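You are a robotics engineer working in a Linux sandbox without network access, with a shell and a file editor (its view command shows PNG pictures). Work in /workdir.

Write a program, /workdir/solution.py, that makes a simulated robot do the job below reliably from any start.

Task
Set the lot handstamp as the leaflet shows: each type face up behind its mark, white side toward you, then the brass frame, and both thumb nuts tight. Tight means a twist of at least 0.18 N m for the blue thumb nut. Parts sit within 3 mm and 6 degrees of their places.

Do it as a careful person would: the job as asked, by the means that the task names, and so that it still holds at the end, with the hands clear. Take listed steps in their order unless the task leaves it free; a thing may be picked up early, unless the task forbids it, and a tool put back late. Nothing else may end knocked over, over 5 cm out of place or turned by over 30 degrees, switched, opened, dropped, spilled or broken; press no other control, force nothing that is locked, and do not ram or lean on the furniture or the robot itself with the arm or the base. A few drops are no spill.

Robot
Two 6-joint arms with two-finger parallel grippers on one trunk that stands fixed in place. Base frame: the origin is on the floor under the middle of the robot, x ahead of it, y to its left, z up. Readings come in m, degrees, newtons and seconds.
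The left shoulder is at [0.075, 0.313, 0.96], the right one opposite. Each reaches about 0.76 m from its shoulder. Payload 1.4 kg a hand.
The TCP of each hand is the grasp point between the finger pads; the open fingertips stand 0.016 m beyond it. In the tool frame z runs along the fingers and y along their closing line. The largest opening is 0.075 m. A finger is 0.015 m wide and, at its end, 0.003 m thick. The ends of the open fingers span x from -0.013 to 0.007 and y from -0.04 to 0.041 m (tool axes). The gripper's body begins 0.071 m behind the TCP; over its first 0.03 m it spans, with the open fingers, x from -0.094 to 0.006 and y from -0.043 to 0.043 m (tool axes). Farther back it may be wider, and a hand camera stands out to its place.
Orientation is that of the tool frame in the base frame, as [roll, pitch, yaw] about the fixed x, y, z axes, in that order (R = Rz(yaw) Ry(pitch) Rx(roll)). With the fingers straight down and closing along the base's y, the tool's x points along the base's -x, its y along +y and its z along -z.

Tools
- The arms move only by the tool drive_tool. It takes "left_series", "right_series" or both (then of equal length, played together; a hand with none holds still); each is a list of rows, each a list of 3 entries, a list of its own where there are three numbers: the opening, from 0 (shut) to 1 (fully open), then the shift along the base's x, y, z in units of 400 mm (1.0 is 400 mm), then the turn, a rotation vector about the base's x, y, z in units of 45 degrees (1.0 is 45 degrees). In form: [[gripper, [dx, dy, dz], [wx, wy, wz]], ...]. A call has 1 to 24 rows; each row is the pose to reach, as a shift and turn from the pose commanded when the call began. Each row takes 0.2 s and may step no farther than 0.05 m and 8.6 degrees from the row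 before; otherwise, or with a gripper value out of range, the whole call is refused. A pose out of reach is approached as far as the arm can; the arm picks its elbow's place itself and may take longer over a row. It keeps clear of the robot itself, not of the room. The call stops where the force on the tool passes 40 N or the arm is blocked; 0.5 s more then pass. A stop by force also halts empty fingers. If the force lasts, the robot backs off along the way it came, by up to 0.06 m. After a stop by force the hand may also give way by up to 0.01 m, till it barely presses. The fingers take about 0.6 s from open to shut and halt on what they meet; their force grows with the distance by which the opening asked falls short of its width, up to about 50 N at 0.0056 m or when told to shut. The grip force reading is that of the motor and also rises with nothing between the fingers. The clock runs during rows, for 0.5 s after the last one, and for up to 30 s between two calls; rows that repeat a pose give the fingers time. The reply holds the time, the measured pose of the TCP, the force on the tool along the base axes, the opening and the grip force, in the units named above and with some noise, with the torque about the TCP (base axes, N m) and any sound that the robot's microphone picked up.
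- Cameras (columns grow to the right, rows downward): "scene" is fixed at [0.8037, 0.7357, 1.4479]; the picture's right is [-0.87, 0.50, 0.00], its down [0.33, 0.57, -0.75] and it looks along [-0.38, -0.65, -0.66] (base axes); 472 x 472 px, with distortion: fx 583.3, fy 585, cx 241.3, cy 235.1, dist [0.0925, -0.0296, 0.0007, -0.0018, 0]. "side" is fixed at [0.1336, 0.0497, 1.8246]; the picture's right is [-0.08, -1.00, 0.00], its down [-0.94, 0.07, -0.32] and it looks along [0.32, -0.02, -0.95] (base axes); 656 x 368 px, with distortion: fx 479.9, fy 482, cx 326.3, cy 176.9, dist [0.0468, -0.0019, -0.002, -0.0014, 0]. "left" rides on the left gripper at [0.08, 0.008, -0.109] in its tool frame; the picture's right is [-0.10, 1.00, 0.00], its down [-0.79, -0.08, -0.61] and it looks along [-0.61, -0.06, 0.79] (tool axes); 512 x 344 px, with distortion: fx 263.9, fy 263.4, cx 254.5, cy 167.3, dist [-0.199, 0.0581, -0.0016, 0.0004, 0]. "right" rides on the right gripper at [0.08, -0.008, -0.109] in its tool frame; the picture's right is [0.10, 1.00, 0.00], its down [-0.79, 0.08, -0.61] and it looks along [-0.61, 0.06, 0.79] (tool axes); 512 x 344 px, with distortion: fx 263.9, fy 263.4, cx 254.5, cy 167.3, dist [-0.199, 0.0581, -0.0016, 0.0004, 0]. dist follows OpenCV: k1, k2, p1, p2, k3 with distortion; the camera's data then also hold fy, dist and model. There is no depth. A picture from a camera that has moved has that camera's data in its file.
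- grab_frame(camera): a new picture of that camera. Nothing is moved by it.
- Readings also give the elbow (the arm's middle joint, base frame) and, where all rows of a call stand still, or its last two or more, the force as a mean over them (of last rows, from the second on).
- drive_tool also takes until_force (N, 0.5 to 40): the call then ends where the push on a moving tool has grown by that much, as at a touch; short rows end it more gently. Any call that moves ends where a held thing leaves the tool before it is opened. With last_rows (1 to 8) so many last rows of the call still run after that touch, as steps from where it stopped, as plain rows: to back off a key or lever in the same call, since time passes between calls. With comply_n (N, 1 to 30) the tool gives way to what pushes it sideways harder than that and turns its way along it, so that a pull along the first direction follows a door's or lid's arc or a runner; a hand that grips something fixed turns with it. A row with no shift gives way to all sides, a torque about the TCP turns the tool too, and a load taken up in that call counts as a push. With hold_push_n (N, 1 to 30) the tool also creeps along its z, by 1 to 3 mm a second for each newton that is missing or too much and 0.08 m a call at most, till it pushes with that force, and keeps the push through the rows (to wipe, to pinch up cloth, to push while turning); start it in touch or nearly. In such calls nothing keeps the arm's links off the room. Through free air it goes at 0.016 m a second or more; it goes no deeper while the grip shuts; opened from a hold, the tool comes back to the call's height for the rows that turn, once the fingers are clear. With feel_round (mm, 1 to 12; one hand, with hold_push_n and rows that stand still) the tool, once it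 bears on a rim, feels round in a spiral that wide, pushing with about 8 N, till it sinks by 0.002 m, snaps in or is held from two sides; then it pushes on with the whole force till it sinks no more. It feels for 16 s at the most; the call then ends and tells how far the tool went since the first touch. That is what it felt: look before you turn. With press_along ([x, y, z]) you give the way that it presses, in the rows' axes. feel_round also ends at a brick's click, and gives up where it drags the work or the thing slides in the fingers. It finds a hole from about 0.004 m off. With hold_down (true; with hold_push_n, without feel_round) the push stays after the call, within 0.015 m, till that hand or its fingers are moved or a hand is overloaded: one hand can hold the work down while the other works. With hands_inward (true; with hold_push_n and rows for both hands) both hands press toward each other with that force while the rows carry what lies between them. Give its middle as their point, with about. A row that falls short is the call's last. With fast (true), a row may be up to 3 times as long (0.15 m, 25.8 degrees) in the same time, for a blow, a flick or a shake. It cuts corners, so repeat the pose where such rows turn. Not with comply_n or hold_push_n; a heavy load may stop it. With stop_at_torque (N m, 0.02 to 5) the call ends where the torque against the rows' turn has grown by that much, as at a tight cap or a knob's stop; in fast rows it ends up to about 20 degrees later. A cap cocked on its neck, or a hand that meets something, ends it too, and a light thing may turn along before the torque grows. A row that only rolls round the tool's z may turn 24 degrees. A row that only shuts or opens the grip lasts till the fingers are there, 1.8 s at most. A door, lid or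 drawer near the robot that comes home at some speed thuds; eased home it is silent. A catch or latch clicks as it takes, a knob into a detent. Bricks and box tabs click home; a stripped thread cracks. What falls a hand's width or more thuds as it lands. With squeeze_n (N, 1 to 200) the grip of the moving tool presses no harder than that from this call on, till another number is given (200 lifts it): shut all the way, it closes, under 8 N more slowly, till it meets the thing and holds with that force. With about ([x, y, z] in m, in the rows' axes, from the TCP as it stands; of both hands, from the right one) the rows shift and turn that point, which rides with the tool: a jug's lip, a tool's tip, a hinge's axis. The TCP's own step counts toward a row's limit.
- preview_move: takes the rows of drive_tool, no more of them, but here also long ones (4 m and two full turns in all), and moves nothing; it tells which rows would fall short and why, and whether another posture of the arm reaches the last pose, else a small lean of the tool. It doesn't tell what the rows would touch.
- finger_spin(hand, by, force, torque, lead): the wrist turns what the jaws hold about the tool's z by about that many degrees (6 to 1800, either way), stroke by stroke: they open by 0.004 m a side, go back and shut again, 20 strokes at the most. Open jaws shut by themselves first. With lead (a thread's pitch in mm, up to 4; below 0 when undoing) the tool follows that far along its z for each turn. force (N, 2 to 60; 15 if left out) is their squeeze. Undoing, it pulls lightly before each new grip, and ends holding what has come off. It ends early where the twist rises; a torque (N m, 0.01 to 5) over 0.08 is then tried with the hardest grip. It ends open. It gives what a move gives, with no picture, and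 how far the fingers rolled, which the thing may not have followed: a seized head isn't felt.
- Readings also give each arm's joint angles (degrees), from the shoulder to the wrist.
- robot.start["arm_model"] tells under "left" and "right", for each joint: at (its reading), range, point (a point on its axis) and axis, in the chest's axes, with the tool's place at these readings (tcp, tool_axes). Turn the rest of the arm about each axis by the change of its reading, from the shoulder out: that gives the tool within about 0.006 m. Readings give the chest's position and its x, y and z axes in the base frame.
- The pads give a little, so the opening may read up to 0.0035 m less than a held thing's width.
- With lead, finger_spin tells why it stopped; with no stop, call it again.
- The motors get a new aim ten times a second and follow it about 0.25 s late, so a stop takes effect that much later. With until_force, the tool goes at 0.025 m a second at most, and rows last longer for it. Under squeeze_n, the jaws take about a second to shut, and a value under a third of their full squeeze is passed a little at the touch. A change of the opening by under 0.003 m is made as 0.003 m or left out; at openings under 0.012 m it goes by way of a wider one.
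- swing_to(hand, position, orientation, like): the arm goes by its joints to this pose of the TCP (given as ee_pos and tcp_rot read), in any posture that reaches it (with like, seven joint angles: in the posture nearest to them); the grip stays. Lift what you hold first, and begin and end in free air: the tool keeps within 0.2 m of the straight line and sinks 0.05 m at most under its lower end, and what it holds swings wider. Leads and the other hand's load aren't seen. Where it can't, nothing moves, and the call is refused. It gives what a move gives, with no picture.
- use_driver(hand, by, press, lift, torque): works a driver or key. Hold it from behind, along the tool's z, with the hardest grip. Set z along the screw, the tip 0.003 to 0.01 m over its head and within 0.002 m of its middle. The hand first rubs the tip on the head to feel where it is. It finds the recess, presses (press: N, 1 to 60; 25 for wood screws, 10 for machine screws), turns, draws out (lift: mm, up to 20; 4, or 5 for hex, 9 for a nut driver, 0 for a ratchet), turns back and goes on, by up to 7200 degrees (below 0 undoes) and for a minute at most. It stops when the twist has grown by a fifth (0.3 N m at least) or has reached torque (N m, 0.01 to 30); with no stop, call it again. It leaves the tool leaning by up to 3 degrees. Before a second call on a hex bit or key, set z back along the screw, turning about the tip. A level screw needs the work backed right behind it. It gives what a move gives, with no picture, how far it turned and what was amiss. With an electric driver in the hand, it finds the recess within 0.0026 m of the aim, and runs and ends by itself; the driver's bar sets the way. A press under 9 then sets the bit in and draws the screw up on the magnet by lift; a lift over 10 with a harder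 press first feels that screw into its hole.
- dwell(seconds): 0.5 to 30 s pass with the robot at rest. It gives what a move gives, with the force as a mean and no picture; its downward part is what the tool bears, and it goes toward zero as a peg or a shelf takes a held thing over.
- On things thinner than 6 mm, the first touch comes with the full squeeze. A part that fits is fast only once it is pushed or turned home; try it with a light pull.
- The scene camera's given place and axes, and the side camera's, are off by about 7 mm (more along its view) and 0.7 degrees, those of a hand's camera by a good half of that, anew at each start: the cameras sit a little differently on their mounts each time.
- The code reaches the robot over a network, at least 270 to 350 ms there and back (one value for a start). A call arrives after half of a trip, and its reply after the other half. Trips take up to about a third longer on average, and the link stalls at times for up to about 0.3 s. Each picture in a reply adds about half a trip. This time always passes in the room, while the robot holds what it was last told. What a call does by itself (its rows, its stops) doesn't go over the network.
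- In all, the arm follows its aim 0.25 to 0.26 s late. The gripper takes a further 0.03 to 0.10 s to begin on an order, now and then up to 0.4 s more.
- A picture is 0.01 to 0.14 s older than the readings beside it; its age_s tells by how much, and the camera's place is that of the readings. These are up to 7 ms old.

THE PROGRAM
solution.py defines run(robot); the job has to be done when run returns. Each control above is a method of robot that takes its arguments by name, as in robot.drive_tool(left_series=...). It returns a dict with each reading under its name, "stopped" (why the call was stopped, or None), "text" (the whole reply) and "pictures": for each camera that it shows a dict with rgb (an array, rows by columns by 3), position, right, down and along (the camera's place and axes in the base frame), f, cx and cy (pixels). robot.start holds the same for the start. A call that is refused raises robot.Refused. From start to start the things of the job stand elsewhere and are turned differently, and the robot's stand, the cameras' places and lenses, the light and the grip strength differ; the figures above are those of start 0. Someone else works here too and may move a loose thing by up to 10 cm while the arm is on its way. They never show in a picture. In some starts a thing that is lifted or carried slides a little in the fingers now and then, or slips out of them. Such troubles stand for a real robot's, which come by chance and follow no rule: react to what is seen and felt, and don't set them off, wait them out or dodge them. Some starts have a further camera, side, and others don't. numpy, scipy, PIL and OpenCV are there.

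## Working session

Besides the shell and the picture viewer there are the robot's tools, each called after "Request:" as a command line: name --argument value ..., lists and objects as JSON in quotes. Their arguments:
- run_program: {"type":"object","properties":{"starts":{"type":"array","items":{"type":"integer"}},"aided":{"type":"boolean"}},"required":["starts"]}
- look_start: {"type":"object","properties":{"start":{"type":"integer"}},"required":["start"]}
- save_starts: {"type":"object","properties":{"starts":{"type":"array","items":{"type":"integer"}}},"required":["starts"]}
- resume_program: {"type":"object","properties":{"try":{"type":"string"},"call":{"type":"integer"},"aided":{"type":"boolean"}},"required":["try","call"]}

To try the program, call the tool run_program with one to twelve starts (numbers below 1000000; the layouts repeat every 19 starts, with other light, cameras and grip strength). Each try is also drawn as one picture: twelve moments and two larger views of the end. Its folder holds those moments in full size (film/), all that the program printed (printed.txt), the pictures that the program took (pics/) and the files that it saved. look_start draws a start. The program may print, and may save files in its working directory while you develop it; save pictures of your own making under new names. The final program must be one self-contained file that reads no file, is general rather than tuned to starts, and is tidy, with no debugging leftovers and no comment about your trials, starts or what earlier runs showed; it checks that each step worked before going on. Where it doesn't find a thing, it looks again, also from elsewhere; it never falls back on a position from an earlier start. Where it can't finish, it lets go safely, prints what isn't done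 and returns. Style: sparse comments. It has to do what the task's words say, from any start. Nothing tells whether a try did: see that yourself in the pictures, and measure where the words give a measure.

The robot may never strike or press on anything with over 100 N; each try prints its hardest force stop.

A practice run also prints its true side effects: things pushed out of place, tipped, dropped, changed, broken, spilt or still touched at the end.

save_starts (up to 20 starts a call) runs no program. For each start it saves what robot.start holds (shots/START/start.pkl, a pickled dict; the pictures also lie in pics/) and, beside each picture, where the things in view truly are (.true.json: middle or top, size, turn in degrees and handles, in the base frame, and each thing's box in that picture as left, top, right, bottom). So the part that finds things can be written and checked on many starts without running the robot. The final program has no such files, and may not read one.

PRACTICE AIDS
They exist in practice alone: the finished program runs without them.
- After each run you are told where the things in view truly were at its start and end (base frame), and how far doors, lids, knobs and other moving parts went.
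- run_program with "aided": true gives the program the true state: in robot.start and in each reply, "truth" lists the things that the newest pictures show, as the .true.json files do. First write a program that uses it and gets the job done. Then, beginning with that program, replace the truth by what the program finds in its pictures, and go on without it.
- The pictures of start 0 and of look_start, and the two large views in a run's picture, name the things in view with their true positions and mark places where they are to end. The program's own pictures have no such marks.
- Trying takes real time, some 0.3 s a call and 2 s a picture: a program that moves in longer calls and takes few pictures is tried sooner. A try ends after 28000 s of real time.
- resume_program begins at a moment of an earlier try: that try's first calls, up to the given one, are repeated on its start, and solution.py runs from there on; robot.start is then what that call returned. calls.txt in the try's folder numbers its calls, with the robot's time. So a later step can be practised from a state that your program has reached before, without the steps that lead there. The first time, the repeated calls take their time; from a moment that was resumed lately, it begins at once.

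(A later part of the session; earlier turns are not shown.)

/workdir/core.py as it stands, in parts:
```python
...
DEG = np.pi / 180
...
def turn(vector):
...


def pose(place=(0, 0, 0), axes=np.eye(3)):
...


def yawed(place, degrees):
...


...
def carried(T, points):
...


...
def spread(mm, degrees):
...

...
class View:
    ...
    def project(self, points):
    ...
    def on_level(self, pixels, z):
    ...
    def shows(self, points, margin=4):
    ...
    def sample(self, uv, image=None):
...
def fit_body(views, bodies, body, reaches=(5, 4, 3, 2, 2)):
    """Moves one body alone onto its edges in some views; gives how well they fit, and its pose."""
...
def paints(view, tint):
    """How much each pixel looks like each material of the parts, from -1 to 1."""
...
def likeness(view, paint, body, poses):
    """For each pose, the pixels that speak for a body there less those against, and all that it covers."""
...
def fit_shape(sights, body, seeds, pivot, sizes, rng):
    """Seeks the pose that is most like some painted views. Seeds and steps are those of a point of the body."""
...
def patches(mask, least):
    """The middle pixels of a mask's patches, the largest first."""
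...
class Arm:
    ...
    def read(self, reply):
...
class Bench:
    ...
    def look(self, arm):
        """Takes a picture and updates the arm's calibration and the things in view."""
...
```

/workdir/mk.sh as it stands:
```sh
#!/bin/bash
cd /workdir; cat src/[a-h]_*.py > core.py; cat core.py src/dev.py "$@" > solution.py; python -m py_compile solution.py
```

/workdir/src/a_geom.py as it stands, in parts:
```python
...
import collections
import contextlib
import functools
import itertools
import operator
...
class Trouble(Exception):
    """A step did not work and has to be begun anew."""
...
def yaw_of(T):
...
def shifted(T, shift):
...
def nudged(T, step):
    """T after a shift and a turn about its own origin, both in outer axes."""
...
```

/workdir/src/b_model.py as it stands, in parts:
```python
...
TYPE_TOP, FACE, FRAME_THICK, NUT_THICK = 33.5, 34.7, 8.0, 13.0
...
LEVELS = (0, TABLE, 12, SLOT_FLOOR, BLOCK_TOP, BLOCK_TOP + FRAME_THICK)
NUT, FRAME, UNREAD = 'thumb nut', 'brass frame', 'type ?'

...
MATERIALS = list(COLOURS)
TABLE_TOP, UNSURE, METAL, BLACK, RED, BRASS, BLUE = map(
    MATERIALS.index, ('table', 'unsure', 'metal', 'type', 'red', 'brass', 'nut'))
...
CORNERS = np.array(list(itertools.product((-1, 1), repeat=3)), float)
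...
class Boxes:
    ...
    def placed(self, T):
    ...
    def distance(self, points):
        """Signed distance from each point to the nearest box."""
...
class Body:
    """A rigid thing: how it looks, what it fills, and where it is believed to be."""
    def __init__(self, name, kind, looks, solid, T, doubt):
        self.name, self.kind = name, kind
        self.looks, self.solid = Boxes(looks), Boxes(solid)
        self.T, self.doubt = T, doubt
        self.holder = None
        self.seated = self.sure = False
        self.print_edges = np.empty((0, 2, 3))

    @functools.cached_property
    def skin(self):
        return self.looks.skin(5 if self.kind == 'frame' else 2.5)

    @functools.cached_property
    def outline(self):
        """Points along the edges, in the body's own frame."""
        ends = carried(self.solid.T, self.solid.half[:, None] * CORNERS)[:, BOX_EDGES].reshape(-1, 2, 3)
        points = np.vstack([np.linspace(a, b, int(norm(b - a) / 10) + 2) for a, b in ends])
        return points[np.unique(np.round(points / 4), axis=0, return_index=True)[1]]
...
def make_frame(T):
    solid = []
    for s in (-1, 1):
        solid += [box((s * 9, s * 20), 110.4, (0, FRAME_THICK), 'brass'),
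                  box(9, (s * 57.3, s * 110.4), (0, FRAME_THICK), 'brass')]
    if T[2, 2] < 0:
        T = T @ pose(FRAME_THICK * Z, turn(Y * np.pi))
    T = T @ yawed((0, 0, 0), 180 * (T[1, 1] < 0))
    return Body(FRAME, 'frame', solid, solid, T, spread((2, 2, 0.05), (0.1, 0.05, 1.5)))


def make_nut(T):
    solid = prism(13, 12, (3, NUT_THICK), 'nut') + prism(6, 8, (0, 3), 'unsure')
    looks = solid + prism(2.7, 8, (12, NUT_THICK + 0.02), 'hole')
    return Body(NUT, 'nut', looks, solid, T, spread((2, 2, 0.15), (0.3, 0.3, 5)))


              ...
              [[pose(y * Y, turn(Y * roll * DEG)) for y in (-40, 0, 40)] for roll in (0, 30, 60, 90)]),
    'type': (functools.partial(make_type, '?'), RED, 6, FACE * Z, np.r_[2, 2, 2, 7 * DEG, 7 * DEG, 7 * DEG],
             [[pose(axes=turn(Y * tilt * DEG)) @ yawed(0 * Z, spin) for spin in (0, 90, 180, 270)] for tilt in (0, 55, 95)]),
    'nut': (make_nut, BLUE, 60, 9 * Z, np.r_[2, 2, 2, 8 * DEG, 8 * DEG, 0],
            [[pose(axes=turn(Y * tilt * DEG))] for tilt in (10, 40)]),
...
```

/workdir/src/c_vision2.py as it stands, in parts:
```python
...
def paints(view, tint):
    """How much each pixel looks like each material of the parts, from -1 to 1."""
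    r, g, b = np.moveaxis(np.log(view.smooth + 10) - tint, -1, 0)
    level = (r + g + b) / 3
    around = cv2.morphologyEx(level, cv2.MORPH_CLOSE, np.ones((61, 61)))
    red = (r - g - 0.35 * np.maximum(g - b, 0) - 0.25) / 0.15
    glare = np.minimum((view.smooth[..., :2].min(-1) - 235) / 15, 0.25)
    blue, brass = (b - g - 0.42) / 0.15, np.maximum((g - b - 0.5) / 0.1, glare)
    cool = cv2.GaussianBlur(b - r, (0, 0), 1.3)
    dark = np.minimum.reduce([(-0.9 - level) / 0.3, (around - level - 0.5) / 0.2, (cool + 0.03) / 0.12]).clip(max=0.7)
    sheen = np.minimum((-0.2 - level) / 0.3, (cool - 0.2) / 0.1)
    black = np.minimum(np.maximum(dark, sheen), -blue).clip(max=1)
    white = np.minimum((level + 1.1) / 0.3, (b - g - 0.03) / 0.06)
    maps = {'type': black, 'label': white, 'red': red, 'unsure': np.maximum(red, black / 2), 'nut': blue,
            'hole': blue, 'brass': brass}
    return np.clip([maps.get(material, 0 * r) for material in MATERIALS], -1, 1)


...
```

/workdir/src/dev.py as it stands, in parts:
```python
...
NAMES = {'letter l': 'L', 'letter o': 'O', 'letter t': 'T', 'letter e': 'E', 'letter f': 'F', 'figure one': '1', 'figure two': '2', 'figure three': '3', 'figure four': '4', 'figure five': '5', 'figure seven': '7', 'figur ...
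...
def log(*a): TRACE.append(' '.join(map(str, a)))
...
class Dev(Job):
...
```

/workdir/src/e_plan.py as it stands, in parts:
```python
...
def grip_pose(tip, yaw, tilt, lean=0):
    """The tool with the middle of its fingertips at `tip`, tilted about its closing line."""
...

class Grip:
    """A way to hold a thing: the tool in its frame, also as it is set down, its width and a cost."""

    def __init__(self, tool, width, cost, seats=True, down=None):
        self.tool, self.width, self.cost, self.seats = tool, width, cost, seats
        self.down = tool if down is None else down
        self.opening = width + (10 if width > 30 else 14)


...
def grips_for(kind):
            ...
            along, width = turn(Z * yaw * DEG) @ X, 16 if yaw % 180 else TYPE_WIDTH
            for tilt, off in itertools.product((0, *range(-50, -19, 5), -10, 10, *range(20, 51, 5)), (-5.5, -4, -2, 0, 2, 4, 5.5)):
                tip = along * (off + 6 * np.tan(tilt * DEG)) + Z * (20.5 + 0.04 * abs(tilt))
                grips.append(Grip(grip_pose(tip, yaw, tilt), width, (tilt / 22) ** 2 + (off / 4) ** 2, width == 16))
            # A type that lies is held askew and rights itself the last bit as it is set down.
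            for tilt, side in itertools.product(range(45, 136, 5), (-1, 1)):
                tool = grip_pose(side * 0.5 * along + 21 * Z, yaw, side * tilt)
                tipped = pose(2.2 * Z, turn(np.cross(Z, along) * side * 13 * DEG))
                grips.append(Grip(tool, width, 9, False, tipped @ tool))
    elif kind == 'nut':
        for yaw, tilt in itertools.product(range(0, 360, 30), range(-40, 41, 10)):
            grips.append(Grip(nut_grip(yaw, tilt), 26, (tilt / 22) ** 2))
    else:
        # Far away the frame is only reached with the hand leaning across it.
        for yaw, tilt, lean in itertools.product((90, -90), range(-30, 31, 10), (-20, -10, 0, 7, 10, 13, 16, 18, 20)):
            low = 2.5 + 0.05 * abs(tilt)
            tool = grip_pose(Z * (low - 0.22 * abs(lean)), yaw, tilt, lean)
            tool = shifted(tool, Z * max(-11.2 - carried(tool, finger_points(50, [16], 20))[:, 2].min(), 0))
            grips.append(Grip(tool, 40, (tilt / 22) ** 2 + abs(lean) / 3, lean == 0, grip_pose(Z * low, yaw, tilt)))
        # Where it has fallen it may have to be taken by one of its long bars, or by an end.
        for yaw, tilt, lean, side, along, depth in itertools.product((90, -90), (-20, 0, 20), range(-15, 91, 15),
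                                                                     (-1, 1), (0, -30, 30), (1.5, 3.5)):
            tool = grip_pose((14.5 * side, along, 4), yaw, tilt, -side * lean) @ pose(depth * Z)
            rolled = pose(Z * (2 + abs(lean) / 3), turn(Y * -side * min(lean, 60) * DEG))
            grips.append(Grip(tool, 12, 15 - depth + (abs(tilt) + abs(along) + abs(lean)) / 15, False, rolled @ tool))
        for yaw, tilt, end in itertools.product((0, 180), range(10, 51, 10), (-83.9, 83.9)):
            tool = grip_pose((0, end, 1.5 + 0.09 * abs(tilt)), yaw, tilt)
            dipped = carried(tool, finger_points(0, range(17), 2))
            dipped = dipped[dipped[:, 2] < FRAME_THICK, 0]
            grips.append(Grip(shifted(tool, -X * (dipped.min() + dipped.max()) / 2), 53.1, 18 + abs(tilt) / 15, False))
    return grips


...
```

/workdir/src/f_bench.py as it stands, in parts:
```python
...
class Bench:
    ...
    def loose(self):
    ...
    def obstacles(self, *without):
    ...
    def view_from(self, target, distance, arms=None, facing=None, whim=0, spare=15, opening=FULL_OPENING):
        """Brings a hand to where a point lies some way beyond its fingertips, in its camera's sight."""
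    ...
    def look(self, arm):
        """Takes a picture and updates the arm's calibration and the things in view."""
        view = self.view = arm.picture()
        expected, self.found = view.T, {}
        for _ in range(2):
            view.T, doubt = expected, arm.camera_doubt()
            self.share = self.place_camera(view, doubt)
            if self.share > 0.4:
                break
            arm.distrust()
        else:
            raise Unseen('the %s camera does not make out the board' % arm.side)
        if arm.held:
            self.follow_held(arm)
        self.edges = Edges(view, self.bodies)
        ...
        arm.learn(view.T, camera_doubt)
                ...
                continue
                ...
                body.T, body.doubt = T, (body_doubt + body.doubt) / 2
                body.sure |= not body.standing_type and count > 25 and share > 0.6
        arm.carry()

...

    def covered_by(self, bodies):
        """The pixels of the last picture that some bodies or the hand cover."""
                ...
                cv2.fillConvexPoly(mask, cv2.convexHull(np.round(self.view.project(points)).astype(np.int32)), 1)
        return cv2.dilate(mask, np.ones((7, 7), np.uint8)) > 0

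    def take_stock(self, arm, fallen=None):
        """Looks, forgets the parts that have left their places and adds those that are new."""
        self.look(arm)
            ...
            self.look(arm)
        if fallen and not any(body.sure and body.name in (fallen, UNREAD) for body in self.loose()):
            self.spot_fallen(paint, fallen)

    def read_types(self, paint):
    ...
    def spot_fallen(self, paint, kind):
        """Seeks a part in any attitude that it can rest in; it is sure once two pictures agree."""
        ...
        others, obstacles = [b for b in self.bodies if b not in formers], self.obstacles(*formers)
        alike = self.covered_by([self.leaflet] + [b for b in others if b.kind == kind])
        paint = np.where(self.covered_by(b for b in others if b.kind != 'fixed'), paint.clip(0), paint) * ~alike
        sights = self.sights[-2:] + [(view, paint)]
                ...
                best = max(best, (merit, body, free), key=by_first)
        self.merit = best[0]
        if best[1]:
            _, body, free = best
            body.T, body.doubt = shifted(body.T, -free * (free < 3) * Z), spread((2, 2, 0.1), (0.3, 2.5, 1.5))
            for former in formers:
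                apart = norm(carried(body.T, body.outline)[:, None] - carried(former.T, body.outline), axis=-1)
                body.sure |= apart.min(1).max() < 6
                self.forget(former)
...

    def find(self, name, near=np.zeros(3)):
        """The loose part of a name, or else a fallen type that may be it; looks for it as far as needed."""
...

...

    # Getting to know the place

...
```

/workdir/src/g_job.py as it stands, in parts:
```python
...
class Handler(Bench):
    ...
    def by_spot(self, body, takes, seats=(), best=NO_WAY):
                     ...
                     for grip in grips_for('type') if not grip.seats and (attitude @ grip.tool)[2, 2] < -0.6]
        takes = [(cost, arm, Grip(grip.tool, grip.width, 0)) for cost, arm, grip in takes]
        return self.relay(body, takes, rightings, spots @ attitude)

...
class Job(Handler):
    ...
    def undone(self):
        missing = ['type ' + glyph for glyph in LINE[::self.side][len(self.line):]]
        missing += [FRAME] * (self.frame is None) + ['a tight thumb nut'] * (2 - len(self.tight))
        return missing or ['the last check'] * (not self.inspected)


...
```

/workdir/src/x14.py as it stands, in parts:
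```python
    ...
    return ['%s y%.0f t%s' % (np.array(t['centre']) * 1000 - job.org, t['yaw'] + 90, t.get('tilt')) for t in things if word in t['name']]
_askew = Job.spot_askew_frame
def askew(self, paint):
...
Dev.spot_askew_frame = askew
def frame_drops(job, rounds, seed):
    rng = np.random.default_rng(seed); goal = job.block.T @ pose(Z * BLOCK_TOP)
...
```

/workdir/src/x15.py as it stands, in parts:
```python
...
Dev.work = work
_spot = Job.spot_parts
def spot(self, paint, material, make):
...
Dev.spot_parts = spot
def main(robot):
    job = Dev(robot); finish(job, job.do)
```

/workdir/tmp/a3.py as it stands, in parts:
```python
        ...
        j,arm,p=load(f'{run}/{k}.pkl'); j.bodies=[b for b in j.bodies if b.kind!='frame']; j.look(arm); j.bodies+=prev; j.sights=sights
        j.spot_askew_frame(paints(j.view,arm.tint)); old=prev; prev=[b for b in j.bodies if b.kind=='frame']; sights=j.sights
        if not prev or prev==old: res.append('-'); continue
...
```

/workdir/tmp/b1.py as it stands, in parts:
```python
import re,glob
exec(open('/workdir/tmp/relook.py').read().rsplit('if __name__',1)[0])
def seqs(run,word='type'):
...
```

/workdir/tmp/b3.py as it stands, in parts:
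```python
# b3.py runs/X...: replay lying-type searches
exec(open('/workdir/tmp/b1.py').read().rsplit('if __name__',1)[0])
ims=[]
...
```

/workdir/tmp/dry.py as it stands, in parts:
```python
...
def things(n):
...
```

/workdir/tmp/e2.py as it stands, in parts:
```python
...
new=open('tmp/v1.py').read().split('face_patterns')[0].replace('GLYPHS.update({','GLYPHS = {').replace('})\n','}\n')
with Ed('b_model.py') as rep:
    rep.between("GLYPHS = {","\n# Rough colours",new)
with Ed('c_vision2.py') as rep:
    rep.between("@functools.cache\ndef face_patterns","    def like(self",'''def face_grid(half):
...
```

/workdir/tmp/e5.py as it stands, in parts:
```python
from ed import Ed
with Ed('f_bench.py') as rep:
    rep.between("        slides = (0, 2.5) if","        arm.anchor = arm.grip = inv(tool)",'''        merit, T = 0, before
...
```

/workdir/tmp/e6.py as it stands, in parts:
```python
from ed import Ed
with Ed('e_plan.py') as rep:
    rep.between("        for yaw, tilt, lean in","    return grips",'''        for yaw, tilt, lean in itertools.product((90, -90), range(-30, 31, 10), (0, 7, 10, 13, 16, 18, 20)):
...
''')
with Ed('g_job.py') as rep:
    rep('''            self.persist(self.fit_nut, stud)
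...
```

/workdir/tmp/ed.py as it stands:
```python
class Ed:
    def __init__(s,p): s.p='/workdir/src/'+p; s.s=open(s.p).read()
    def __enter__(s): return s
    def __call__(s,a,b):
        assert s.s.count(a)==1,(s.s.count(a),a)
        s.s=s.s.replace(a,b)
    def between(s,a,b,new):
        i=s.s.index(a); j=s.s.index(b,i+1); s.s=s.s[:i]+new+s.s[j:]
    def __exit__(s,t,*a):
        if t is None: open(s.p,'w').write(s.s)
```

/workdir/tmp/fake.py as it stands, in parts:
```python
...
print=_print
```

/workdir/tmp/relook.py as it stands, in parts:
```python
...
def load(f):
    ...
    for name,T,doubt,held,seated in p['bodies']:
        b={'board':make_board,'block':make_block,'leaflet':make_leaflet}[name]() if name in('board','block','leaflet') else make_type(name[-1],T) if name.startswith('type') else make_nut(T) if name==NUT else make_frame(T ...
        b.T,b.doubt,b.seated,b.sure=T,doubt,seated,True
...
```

View /workdir/tmp/v.png

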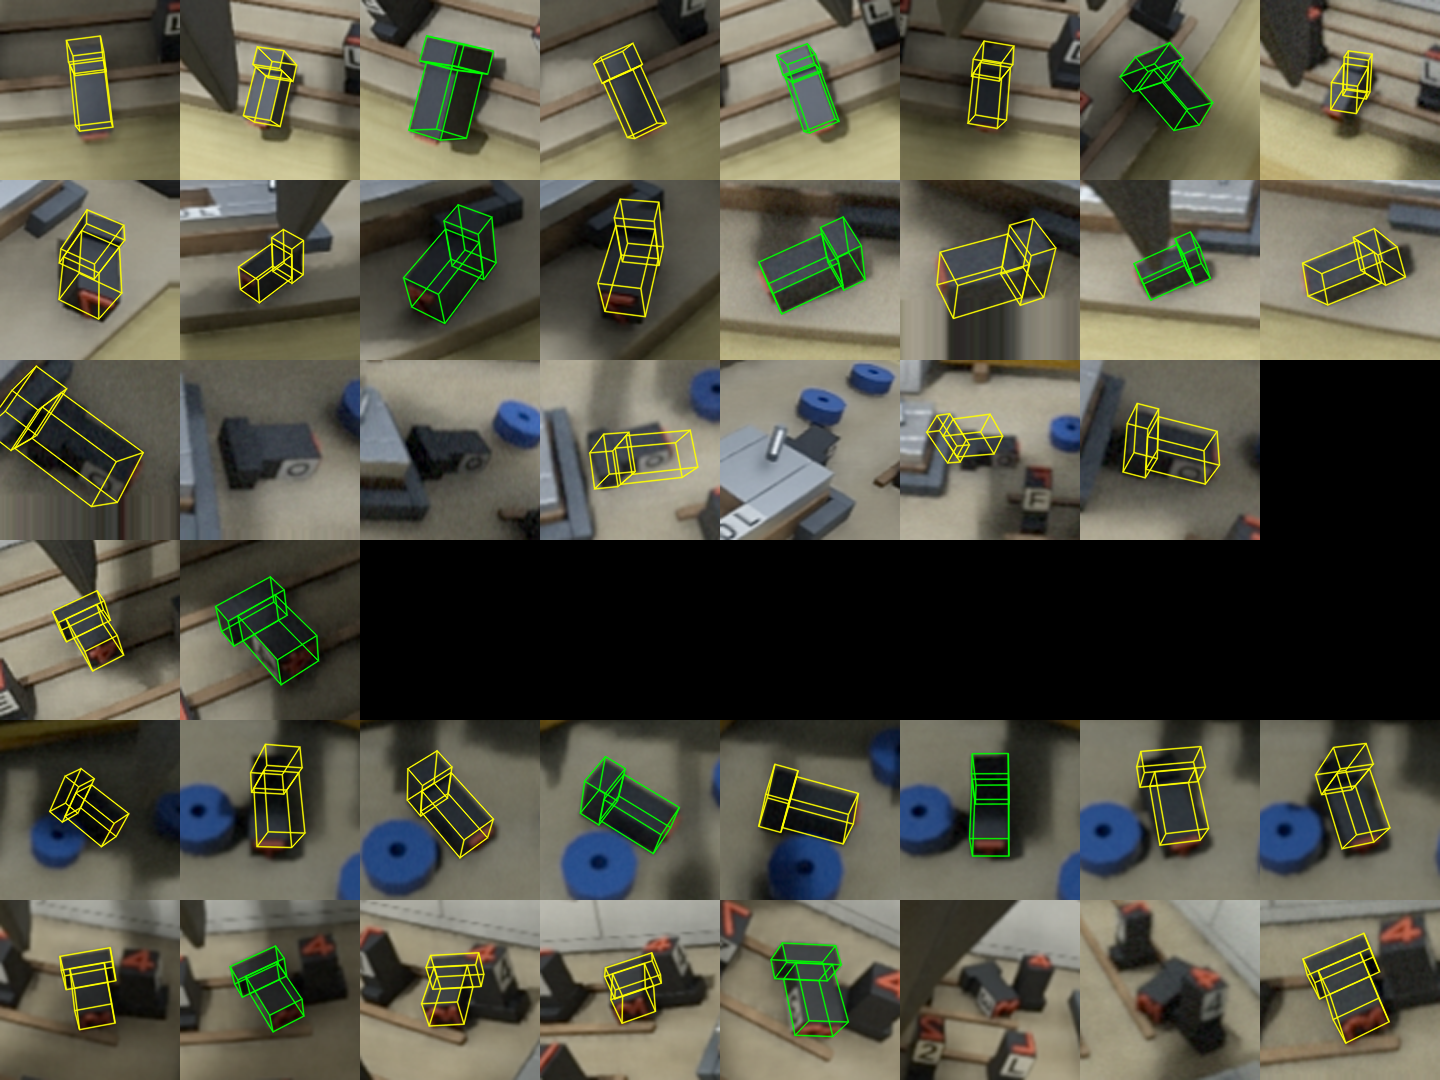

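```bash
cd /workdir; cat > tmp/e1.py <<'E'
from ed import Ed
with Ed('c_vision2.py') as rep:
    rep("np.maximum(red, black / 2)", "np.maximum(red, black - 0.55)")
with Ed('b_model.py') as rep:
    rep("""    'type': (functools.partial(make_type, '?'), RED, 6, FACE * Z, np.r_[2, 2, 2, 7 * DEG, 7 * DEG, 7 * DEG],
             [[pose(axes=turn(Y * tilt * DEG)) @ yawed(0 * Z, spin) for spin in (0, 90, 180, 270)] for tilt in (0, 55, 95)]),
""","""    'type': (functools.partial(make_type, '?'), UNSURE, 40, 20 * Z, np.r_[2.5, 2.5, 3, 7 * DEG, 7 * DEG, 7 * DEG],
             [[pose(axes=turn(Y * tilt * DEG)) @ yawed(z * Z, spin) for spin in (0, 90, 180, 270) for z in (-6, 4)]
              for tilt in (0, 55, 95)]),
""")
with Ed('f_bench.py') as rep:
    rep.between("    def covered_by(self, bodies):", "        return cv2.dilate(mask", '''    def covered_by(self, bodies, boxes=()):
        """The pixels of the last picture that the hand, some bodies and some further boxes cover."""
        mask = self.view.hidden.copy()
        for points in [carried(b.T, b.outline) for b in bodies] + [carried(T, half * CORNERS) for T, half, _ in boxes]:
            if self.view.shows(points, 0).any():
                cv2.fillConvexPoly(mask, cv2.convexHull(np.round(self.view.project(points)).astype(np.int32)), 1)
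''')
    rep("""        alike = self.covered_by([self.leaflet] + [b for b in others if b.kind == kind])
""","""        cradle = [b for b in self.board.looks.placed(pose()) if MATERIALS[b[2]] == 'cradle' and kind == 'type']
        alike = self.covered_by([self.leaflet] + [b for b in others if b.kind == kind], cradle)
""")
E
PYTHONPATH=tmp python tmp/e1.py; ./mk.sh;python tmp/b3.py runs/056*
```

```text
056 k076 7 [-71. 213.  11.] 118 1/-8(1.37) 1/-5(1.36)! 14/-2(1.07) 1/-1(1.53) 1/-0(1.44)! 3/-8(1.54) 0/1(1.54) 0/0(1.51)! 14s
056 k167 7 [-58. -75.  10.] 100 20/10(0.97) 8/15(0.89) 1/0(1.34) 1/-1(1.48)! 2/-6(1.17) 1/0(1.10)! - 1/-0(1.08) 21s
056 k249 O [   4. -146.    7.] 90 2/-0(1.44) 2/0(1.48)! 29/12(1.24) 1/1(1.48) 1/1(1.28)! 66/-37(1.08) 3/5(1.48) 19s
056 k049 4 [-20. 217.  10.] 81 - 1/1(1.59) 4s
056 k076 T [  39. -218.   10.] 100 - 21/-19(1.32) 1/-2(1.44) 1/-0(1.44)! - - 7/8(1.23) 5/10(1.06) 23s
056 k013 3 [ 19. 176.  11.] 90 1/-3(1.57) 1/1(1.47)! - 20/1(0.87) 1/0(1.20) 1/-0(1.27)! - 2/-3(1.57) 19s
```

View /workdir/tmp/v.png

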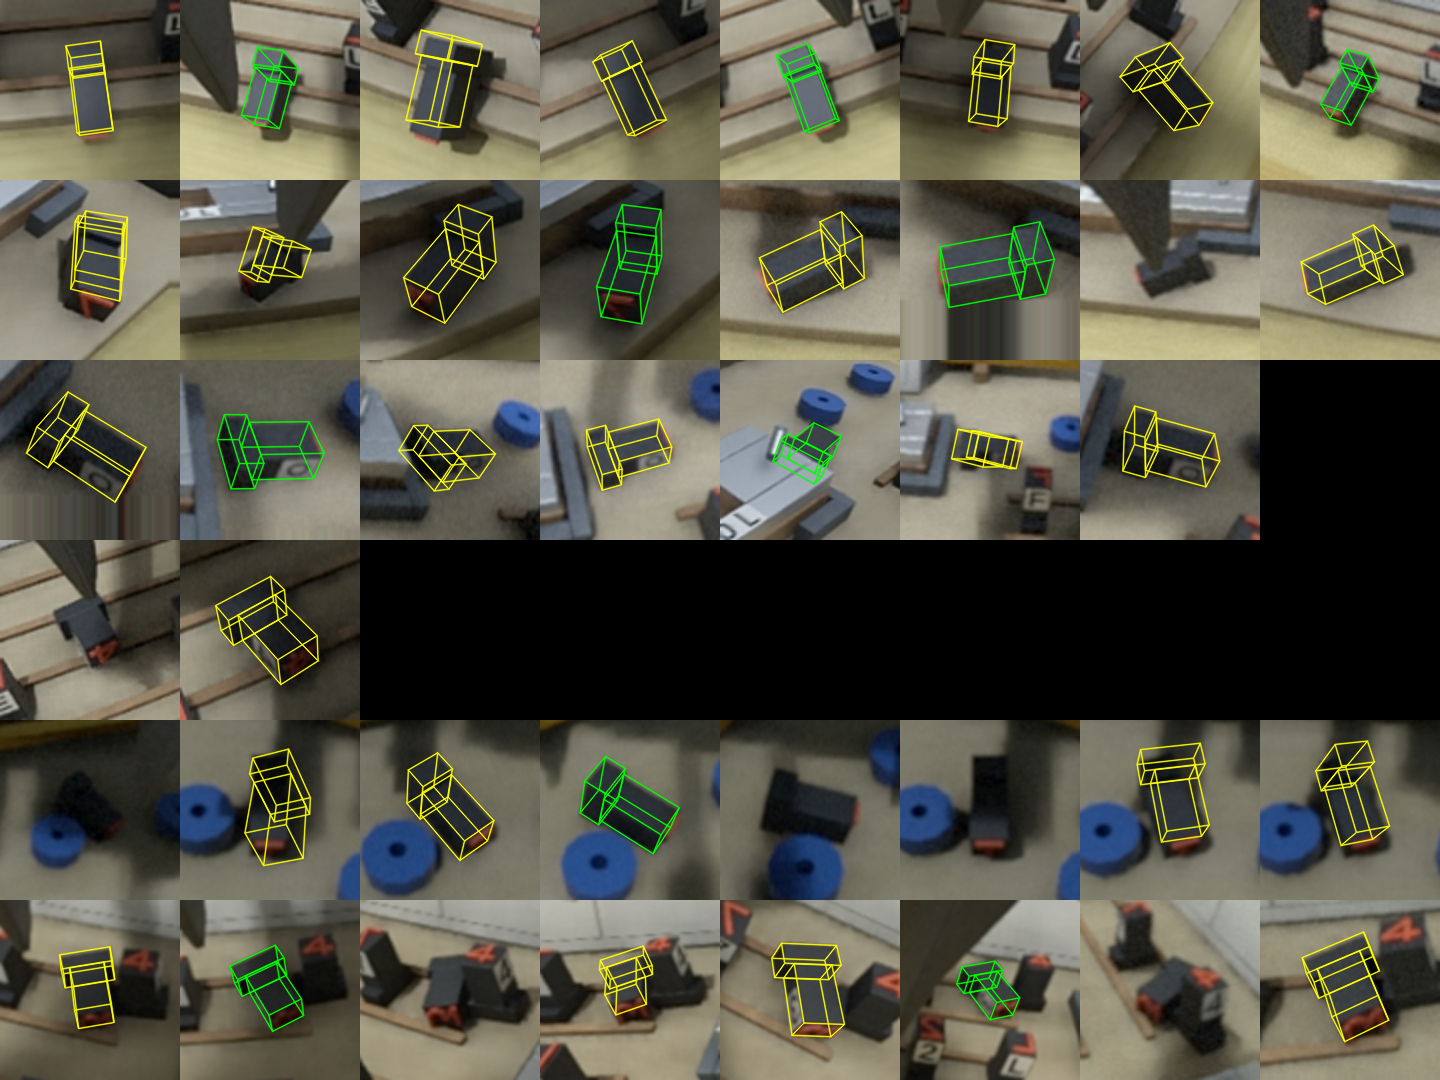

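```bash
cd /workdir; cat > tmp/e1.py <<'E'
from ed import Ed
with Ed('b_model.py') as rep:
    rep("UNSURE, 40, 20 * Z","UNSURE, 12, 20 * Z")
    rep("for z in (-6, 4)]","for z in (-14, -6, 2)]")
with Ed('f_bench.py') as rep:
    rep.between("        paint = np.where(self.covered_by(b for b in others if b.kind != 'fixed')", "        self.merit", '''        known = self.covered_by(b for b in others if b.kind != 'fixed')
        paint = np.where(known, paint.clip(0), paint) * ~alike
        sights, best = self.sights[-2:] + [(view, paint)], (0.8, None)

        def fitted(seeds, scale=1):
            return fit_shape(sights, sample, seeds, pivot, sizes * scale, self.rng)

        def hover(T):
            return obstacles.distance(carried(T, sample.outline)).min()

        fits = [fitted([b.T @ pose(pivot)]) for b in formers]
        for pixel in patches(cv2.erode(np.uint8((paint[material] > 0.2) & ~known), np.ones((2, 2))), least)[:3]:
            for level, attitudes in itertools.product((-3, 9, 25, 45), turns):
                place = view.on_level([pixel], level)[0]
                if norm(place - view.place) < 400 and place[0] < 220:
                    fits.append(fitted([yawed(place, yaw) @ T for yaw in range(0, 360, 15) for T in attitudes]))
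        fits = sorted(fits, key=lambda fit: -fit[0] / (1 + abs(hover(fit[2])) / 40))

        def starts():
            for _, _, T in fits[:8]:
                yield fitted([T @ pose(pivot)], 0.5)[2]
            for roll in (-20, -10, 10, 20, -6, 6) if best[1] and kind == 'frame' else ():
                yield best[1].T @ pose(FRAME_THICK * Z, turn(Y * roll * DEG)) @ pose(-FRAME_THICK * Z)

        for body in map(make, starts()):
            body.doubt = spread(4, 8)
            for reaches in ((8, 6, 5, 4), (5, 4, 3), (3, 2, 2))[kind != 'frame':]:
                share, body.T = fit_body([v for v, _ in sights], others, body, reaches)
            (support,), (covered,) = np.sum([likeness(*sight, body, body.T[None]) for sight in sights], 0)
            free = hover(body.T)
            if support > 0.4 * covered and -9 < free < 16:
                merit = share + 0.6 * support / max(fits[0][0], 1) - min(abs(free), 5) / 40
                best = max(best, (merit, body, free), key=by_first)
''')
E
PYTHONPATH=tmp python tmp/e1.py; ./mk.sh;python tmp/b3.py runs/056*; sed -i "s/j.spot_askew_frame(paints(j.view,arm.tint))/j.spot_fallen(paints(j.view,arm.tint),'frame')/" tmp/a3.py; python tmp/a3.py runs/052* runs/053*
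```

```text
056 k076 7 [-71. 213.  11.] 118 2/-8(1.35) 1/-6(1.35)! 2/-4(1.25) 1/-1(1.33) 1/-1(1.48) 1/-1(1.50)! 4/-23(1.49) 3/-27(1.10) 29s
056 k167 7 [-58. -75.  10.] 100 10/8(1.09) 12/7(0.96)! 1/-0(1.57) 1/-1(1.58)! 1/0(1.31) 1/1(1.12)! - 1/1(1.17) 16s
056 k249 O [   4. -146.    7.] 90 23/-9(1.40) 1/2(1.47) 1/-1(1.48)! 2/6(1.47) 2/4(1.18)! 7/11(1.11) 4/1(1.08) 21s
056 k049 4 [-20. 217.  10.] 81 - 2/4(1.44) 4s
056 k076 T [  39. -218.   10.] 100 - 18/-3(1.12) 1/-2(1.44) 1/-0(1.44)! - - 6/7(1.25) 5/8(1.11) 28s
056 k013 3 [ 19. 176.  11.] 90 1/-1(1.58) 1/1(1.53)! 1/-1(1.11) 3/-0(1.05)! 1/-1(1.37) 1/-2(1.41)! - 1/-2(1.53) 22s
052 k095 [-120.    3.   -8.] 0 1/1 3s
052 k108 [  72. -224.   11.] 22 2/-2 1/-1! 2/0 2/-0! 2/-1 3/-2! 6/29 2/-2 0/-1! 4/2 1/-0! 7/27 1/-1 78s
052 k133 [-47.  -8.  11.] 19 1/0 1/-0! 1/-0 0/-1! 1/-1 24s
053 k089 [  23. -223.   17.] 0 2/1 2/2! 12s
053 k094 [  14. -225.   16.] 20 1/-2 0/0! 1/-3 1/-1! 2/-1 1/-1! 3/1 3/1! 71/68 0/1 0/0! 2/-6 1/-5! 6/41 86s
053 k128 [ -81. -216.    1.] 29 1/-0 1/-1! 10s
053 k138 [-128. -205.   -8.] 180 - - 3s
053 k147 [-100. -221.   -8.] 0 68/86 - - 11s
053 k170 [-48.  -4.  11.] 162 1/1 1/1! 0/1 1/-1! 1/-0 23s
053 k187 [-82.  11.   1.] 153 1/1 1/1! 10s
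```

View /workdir/tmp/v.png

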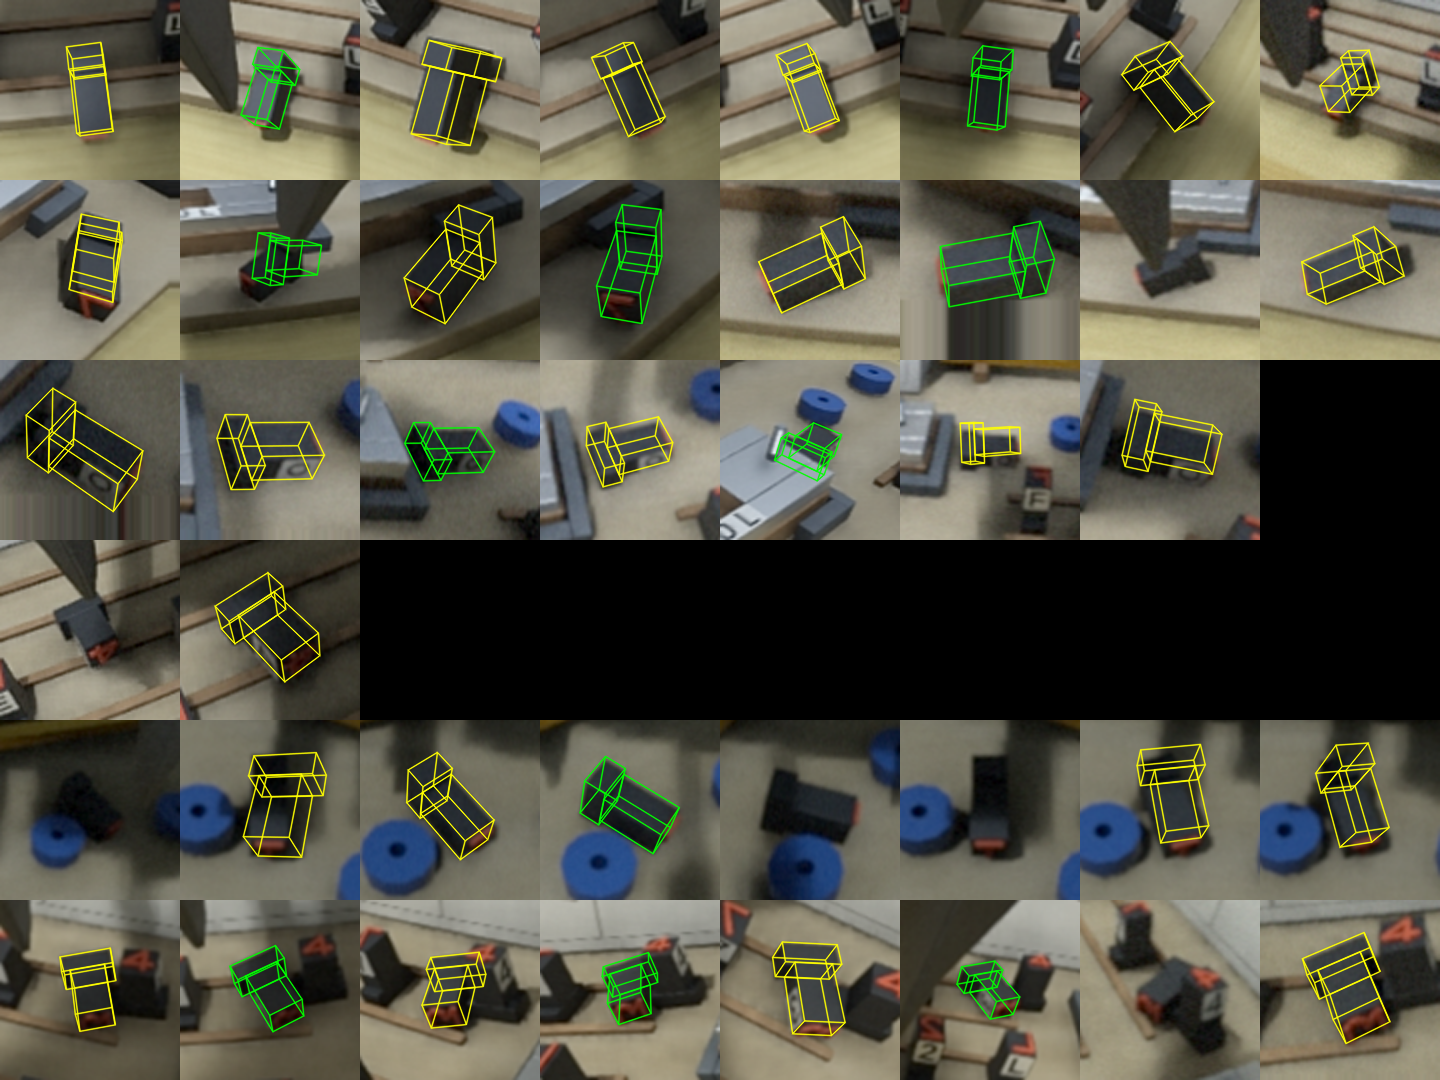

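```bash
cd /workdir; cat > tmp/b4.py <<'E'
exec(open('/workdir/tmp/b1.py').read().rsplit('if __name__',1)[0])
ims=[]
for f in ('runs/056_start205/k084','runs/056_start205/k049','runs/056_start202/k168','runs/056_start202/k167'):
    j,arm,p=load(f+'.pkl'); j.bodies=[b for b in j.bodies if not(b.kind=='type' and not b.standing_type)]; j.look(arm); v=j.view; pa=paints(v,arm.tint)
    known=j.covered_by(b for b in j.bodies if b.kind!='fixed')|j.covered_by([j.leaflet],[b for b in j.board.looks.placed(pose()) if MATERIALS[b[2]]=='cradle'])
    m=cv2.erode(np.uint8((pa[UNSURE]>0.2)&~known),np.ones((2,2)))
    a=(255*(v.rgb[:,:,::-1]/255)**.7).astype(np.uint8); a[m>0]=(0,255,0); a[known]//=2
    for i,u in enumerate(patches(m,12)[:6]): cv2.putText(a,str(i),tuple(u.astype(int)),0,.5,(0,0,255),2)
    ims.append(a)
cv2.imwrite('tmp/v.png',np.vstack([np.hstack(ims[:2]),np.hstack(ims[2:])]))
E
python tmp/b4.py
```

```text
(no output)
```

View /workdir/tmp/v.png

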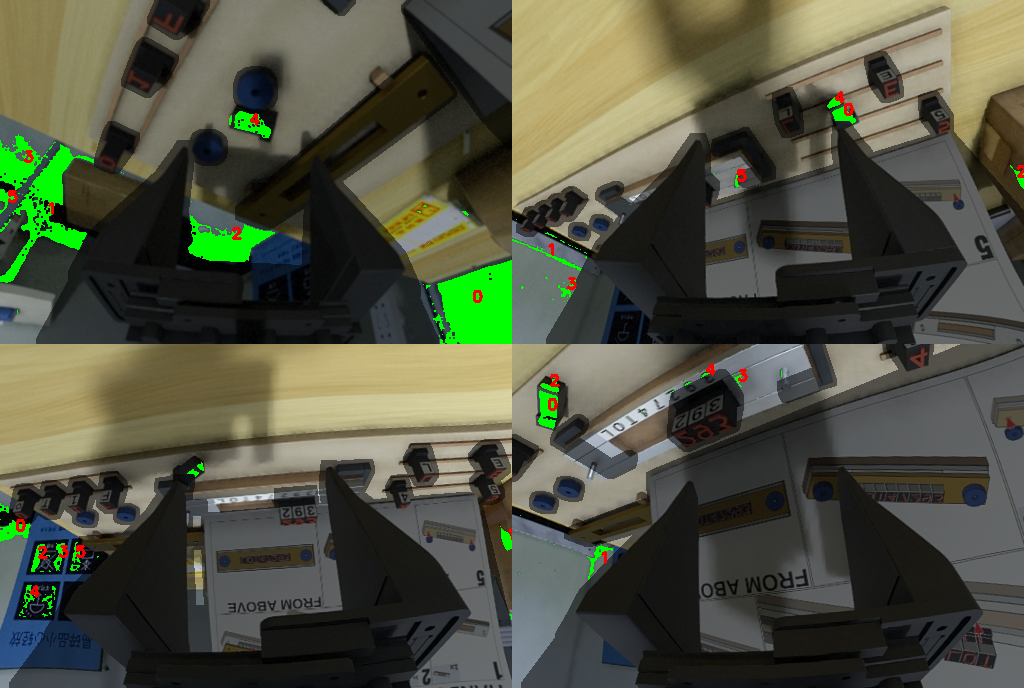

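```bash
cd /workdir; cat > tmp/e1.py <<'E'
from ed import Ed
with Ed('b_model.py') as rep:
    rep("for tilt in (0, 55, 95)]","for tilt in (0, 55, 95, 180)]")
with Ed('f_bench.py') as rep:
    rep.between("        fits = [fitted([b.T @ pose(pivot)])", "        fits = sorted(fits", '''        def near(pixel):
            x, y, _ = place = view.on_level([pixel], 0)[0]
            return norm(place - view.place) < 400 and x < 240 and abs(y) < 345

        pixels = patches(cv2.erode(np.uint8((paint[material] > 0.2) & ~known), np.ones((2, 2))), least)
        fits = [fitted([b.T @ pose(pivot)]) for b in formers]
        for pixel, level, attitudes in itertools.product([*filter(near, pixels)][:3], (-3, 9, 25, 45), turns):
            place = view.on_level([pixel], level)[0]
            fits.append(fitted([yawed(place, yaw) @ T for yaw in range(0, 360, 15) for T in attitudes]))
''')
    rep("""            _, body, free = best
""","""            merit, body, free = best
""")
    rep("body.sure |= apart.min(1).max() < 6","body.sure |= apart.min(1).max() < 6 and merit > 1.05")
E
PYTHONPATH=tmp python tmp/e1.py; ./mk.sh;(python tmp/a3.py runs/052* runs/053* > tmp/o1.txt &) ; python tmp/b3.py runs/056*; sleep 60; cat tmp/o1.txt
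```

```text
056 k076 7 [-71. 213.  11.] 118 1/-7(1.39) 1/-5(1.43)! 2/5(1.30) 1/-0(1.51) 1/-1(1.45)! 1/-17(1.55) 0/1(1.57) 0/0(1.51)! 51s
056 k167 7 [-58. -75.  10.] 100 - 19/45(1.13) 1/1(1.35) 1/0(1.49)! 1/1(1.28) 1/-1(1.15)! - 6/33(1.20) 48s
056 k249 O [   4. -146.    7.] 90 3/-5(1.43) 1/-2(1.49)! 25/11(1.21) 1/2(1.48) 1/1(1.29)! 17/-8(1.00) 12/22(1.01) 44s
056 k049 4 [-20. 217.  10.] 81 2/-2(1.39) 1/1(1.54)! 14s
056 k076 T [  39. -218.   10.] 100 12/7(1.46) 1/-3(1.37) 1/-1(1.44)! 2/1(1.46) 1/0(1.51)! 10/68(1.22) 8/29(1.19) 6/22(1.07) 73s
056 k013 3 [ 19. 176.  11.] 90 1/-0(1.58) 1/-1(1.50)! 6/-8(1.07) 4/-1(1.07) 1/0(1.19)! 13/17(1.03) - 1/-2(1.45) 62s
052 k095 [-120.    3.   -8.] 0 1/1 4s
052 k108 [  72. -224.   11.] 22 2/-2 1/-1! 2/0 2/-0! 2/-1 3/-2! 6/29 2/-2 0/-1! 4/2 1/-0! 7/27 0/-1 84s
052 k133 [-47.  -8.  11.] 19 1/0 1/-0! 1/-0 0/-1! 1/-1 26s
053 k089 [  23. -223.   17.] 0 2/1 2/2! 13s
053 k094 [  14. -225.   16.] 20 1/-2 0/0! 1/-2 1/-1! 2/-1 1/-1! 3/1 3/1! 71/68 0/1 0/0! 2/-6 1/-5! 6/41 92s
053 k128 [ -81. -216.    1.] 29 1/-0 1/-1! 10s
053 k138 [-128. -205.   -8.] 180 - - 4s
053 k147 [-100. -221.   -8.] 0 - 38/78 - 8s
053 k170 [-48.  -4.  11.] 162 1/1 1/1! 0/1 1/-1! 1/-0 25s
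053 k187 [-82.  11.   1.] 153 1/1 1/1! 11s
```

```bash
cd /workdir; cat > tmp/e1.py <<'E'
from ed import Ed
with Ed('a_geom.py') as rep:
    rep("import contextlib\n","import contextlib\nimport dataclasses\n")
with Ed('b_model.py') as rep:
    rep("NUT, FRAME, UNREAD = 'thumb nut', 'brass frame', 'type ?'","NUT, FRAME, UNREAD = 'nut', 'frame', 'type ?'")
    rep("""    return Body(FRAME, 'frame', solid, solid, T, spread((2, 2, 0.05), (0.1, 0.05, 1.5)))""",
        """    doubt = spread((2, 2, 0.05), (0.1, 0.05, 1.5)) if T[2, 2] == 1 else spread((2, 2, 0.1), (0.3, 2.5, 1.5))
    return Body(FRAME, 'frame', solid, solid, T, doubt)""")
    rep("""    return Body(NUT, 'nut', looks, solid, T, spread((2, 2, 0.15), (0.3, 0.3, 5)))""",
        """    doubt = spread((2, 2, 0.15), (0.3, 0.3, 5)) if T[2, 2] == 1 else spread((2, 2, 0.5), 4)
    return Body(NUT, 'nut', looks, solid, T, doubt)""")
with Ed('f_bench.py') as rep:
    rep("""            body.T, body.doubt = shifted(body.T, -free * (free < 3) * Z), spread((2, 2, 0.1), (0.3, 2.5, 1.5))
""","""            body = make(shifted(body.T, -free * (free < 3) * Z))
""")
    rep("body.sure |= not body.standing_type and count","body.sure |= body.kind != 'type' and count")
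    rep('''    def take_stock(self, arm, fallen=None):
        """Looks, forgets the parts that have left their places and adds those that are new."""''','''    def take_stock(self, arm, missed=None):
        """Looks, forgets the parts that have left their places and adds those that are new."""''')
    rep("""        if fallen and not any(body.sure and body.name in (fallen, UNREAD) for body in self.loose()):
            self.spot_fallen(paint, fallen)
""","""        if missed and not self.at_hand(missed):
            self.spot_fallen(paint, missed.split()[0])
""")
    rep.between('''    def find(self, name''','''    # Getting to know''','''    def at_hand(self, name):
        """The loose parts that are sure to bear a name, or else the fallen types that may."""
        parts = [b for b in self.loose() if b.sure and b.kind == name.split()[0]]
        return [b for b in parts if b.name == name] or [b for b in parts if b.name == UNREAD]

    def find(self, name, near=np.zeros(3)):
        """Looks for a loose part as far as needed, and closely at all that may be it."""
        grid = [*itertools.product((-120, -10), range(-290, 291, 145)), (45, 60), (45, -60), (120, -160), (120, -290)]
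        last = self.last_seen.get(name)
        places = sorted(grid, key=lambda p: norm(p - (near if last is None else last)[:2]))
        places = ([] if last is None else [last[:2]]) + places + places
        visited, self.sights = [], []

        def visits(body):
            return sum(norm(body.middle - place) < 15 for place in visited)

        for _ in range(70):
            for body in self.loose():
                body.sure |= body.standing_type and body.name != UNREAD and visits(body) > 1
            if self.at_hand(name):
                return min(self.at_hand(name), key=lambda b: norm(b.middle - near))
            unsure = [b for b in self.loose() if b.kind == name.split()[0] and not b.sure and visits(b) < 4]
            body = min(unsure, key=lambda b: (b.name != name, norm(b.middle - near)), default=None)
            if not body and not places:
                break
            with contextlib.suppress(Trouble):
                if body:
                    visited.append(body.middle)
                    facing = yaw_of(body.T) + 90 * len(visited) * (not body.standing_type)
                    arm = self.view_from(body.middle, 110 if body.kind == 'frame' else 55, None, facing,
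                                         4 * (visits(body) - 1))
                else:
                    arm = self.view_from(np.r_[places.pop(0), 15], 90, whim=4 * (len(places) < len(grid)))
                self.take_stock(arm, None if body and body.standing_type else name)
        raise Trouble('the %s was not found' % name)

''')
with Ed('e_plan.py') as rep:
    rep.between("class Grip:","@functools.cache\ndef grips_for",'''@dataclasses.dataclass(eq=False)
class Grip:
    """A way to hold a thing: the tool in its frame, its width, a cost, and the tool as it is set down."""
    tool: np.ndarray
    width: float
    cost: float
    seats: bool = True
    down: np.ndarray = None
    spare: float = 14

    def __post_init__(self):
        self.down = self.tool if self.down is None else self.down
        self.opening = self.width + self.spare


''')
    rep("""                grips.append(Grip(tool, width, 9, False, tipped @ tool))
""","""                grips.append(Grip(tool, width, 9, False, tipped @ tool))
            # In a narrow place it is taken as it can be, and laid down elsewhere.
            for tilt, side, depth, z in itertools.product((70, 90, 110), (-1, 1), (0.5, -3), (4.5, 17, 22, 28)):
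                tool = grip_pose(side * depth * along + z * Z, yaw, side * tilt)
                grips.append(Grip(tool, 24 if z < 9 and yaw % 180 else width, 15 - depth, False, spare=9))
        for roll, yaw, depth in itertools.product(range(0, 360, 15), (90, -90), (1.5, -2)):
            tool = yawed(17.6 * Z, roll) @ grip_pose(depth * X, yaw, 0, 90)
            grips.append(Grip(tool, 35.3, 16 - depth, False, spare=9))
""")
    rep("""lean == 0, grip_pose(Z * low, yaw, tilt)))""","""lean == 0, grip_pose(Z * low, yaw, tilt), 10))""")
    rep("""            grips.append(Grip(shifted(tool, -X * (dipped.min() + dipped.max()) / 2), 53.1, 18 + abs(tilt) / 15, False))""",
        """            tool = shifted(tool, -X * (dipped.min() + dipped.max()) / 2)
            grips.append(Grip(tool, 53.1, 18 + abs(tilt) / 15, False, spare=10))""")
with Ed('g_job.py') as rep:
    rep("Grip(grip.tool, grip.width, 0))","dataclasses.replace(grip, down=None))")
    rep("missing += [FRAME] * (self.frame is None)","missing += ['the brass frame'] * (self.frame is None)")
with Ed('x14.py') as rep:
    rep.between("_askew = Job","def frame_drops",'''_fallen = Job.spot_fallen
def fallen(self, paint, kind):
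    _fallen(self, paint, kind); things = self.robot.last.get('truth') or []; things = things.get('things', []) if isinstance(things, dict) else things
    log('   spot', kind, '%.2f' % self.merit, *['%s mid%s t%.0f%s' % (b.name, carried(b.T, (b.outline.min(0) + b.outline.max(0))[None] / 2)[0], np.degrees(np.arccos(min(b.T[2, 2], 1))), '!' * int(b.sure)) for b in self.loose() if b.kind == kind and (not b.standing_type or b.name == UNREAD)],
        'TRUE', *['%s%s y%.0f t%s' % (NAMES.get(t['name'][:-5], t['name'][-3:]), np.array(t['centre']) * 1000 - self.org, t['yaw'] + 90, t.get('tilt')) for t in things if (t.get('tilt', 0) > 8 or kind != 'type') and t['name'].split()[-1] == kind])
Dev.spot_fallen = fallen
''')
with Ed('x15.py') as rep:
    rep.between("_spot = Job.spot_parts","def main","")
E
PYTHONPATH=tmp python tmp/e1.py; sed -i "s/make_nut(T) if name==NUT/make_nut(T) if name.endswith('nut')/" tmp/relook.py; ./mk.sh; python - <<'E'
exec(open('/workdir/tmp/fake.py').read())
import itertools
for g in grips_for('type')[-4:]: print(g.tool[:3,3],g.tool[:3,1],g.tool[:3,2],g.opening)
print(len(grips_for('type')))
T=nudged(yawed((1,2,3),20),np.r_[1,2,0,0,0,.3]); print(T[2,2]==1, (yawed((1,2,3),20)@pose(-0*Z))[2,2]==1, sum(nudged(yawed((1,2,3),a),np.r_[1,2,0,0,0,.3])[2,2]==1 for a in range(100)))
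E
```

```text
[-14.    3.8  17.6] [-0.  0. -1.] [ 1.  -0.3 -0. ] 44.3
[-17.4   4.7  17.6] [-0.  0. -1.] [ 1.  -0.3 -0. ] 44.3
[-14.    3.8  17.6] [0. 0. 1.] [ 1.  -0.3 -0. ] 44.3
[-17.4   4.7  17.6] [0. 0. 1.] [ 1.  -0.3 -0. ] 44.3
916
False False 4
```

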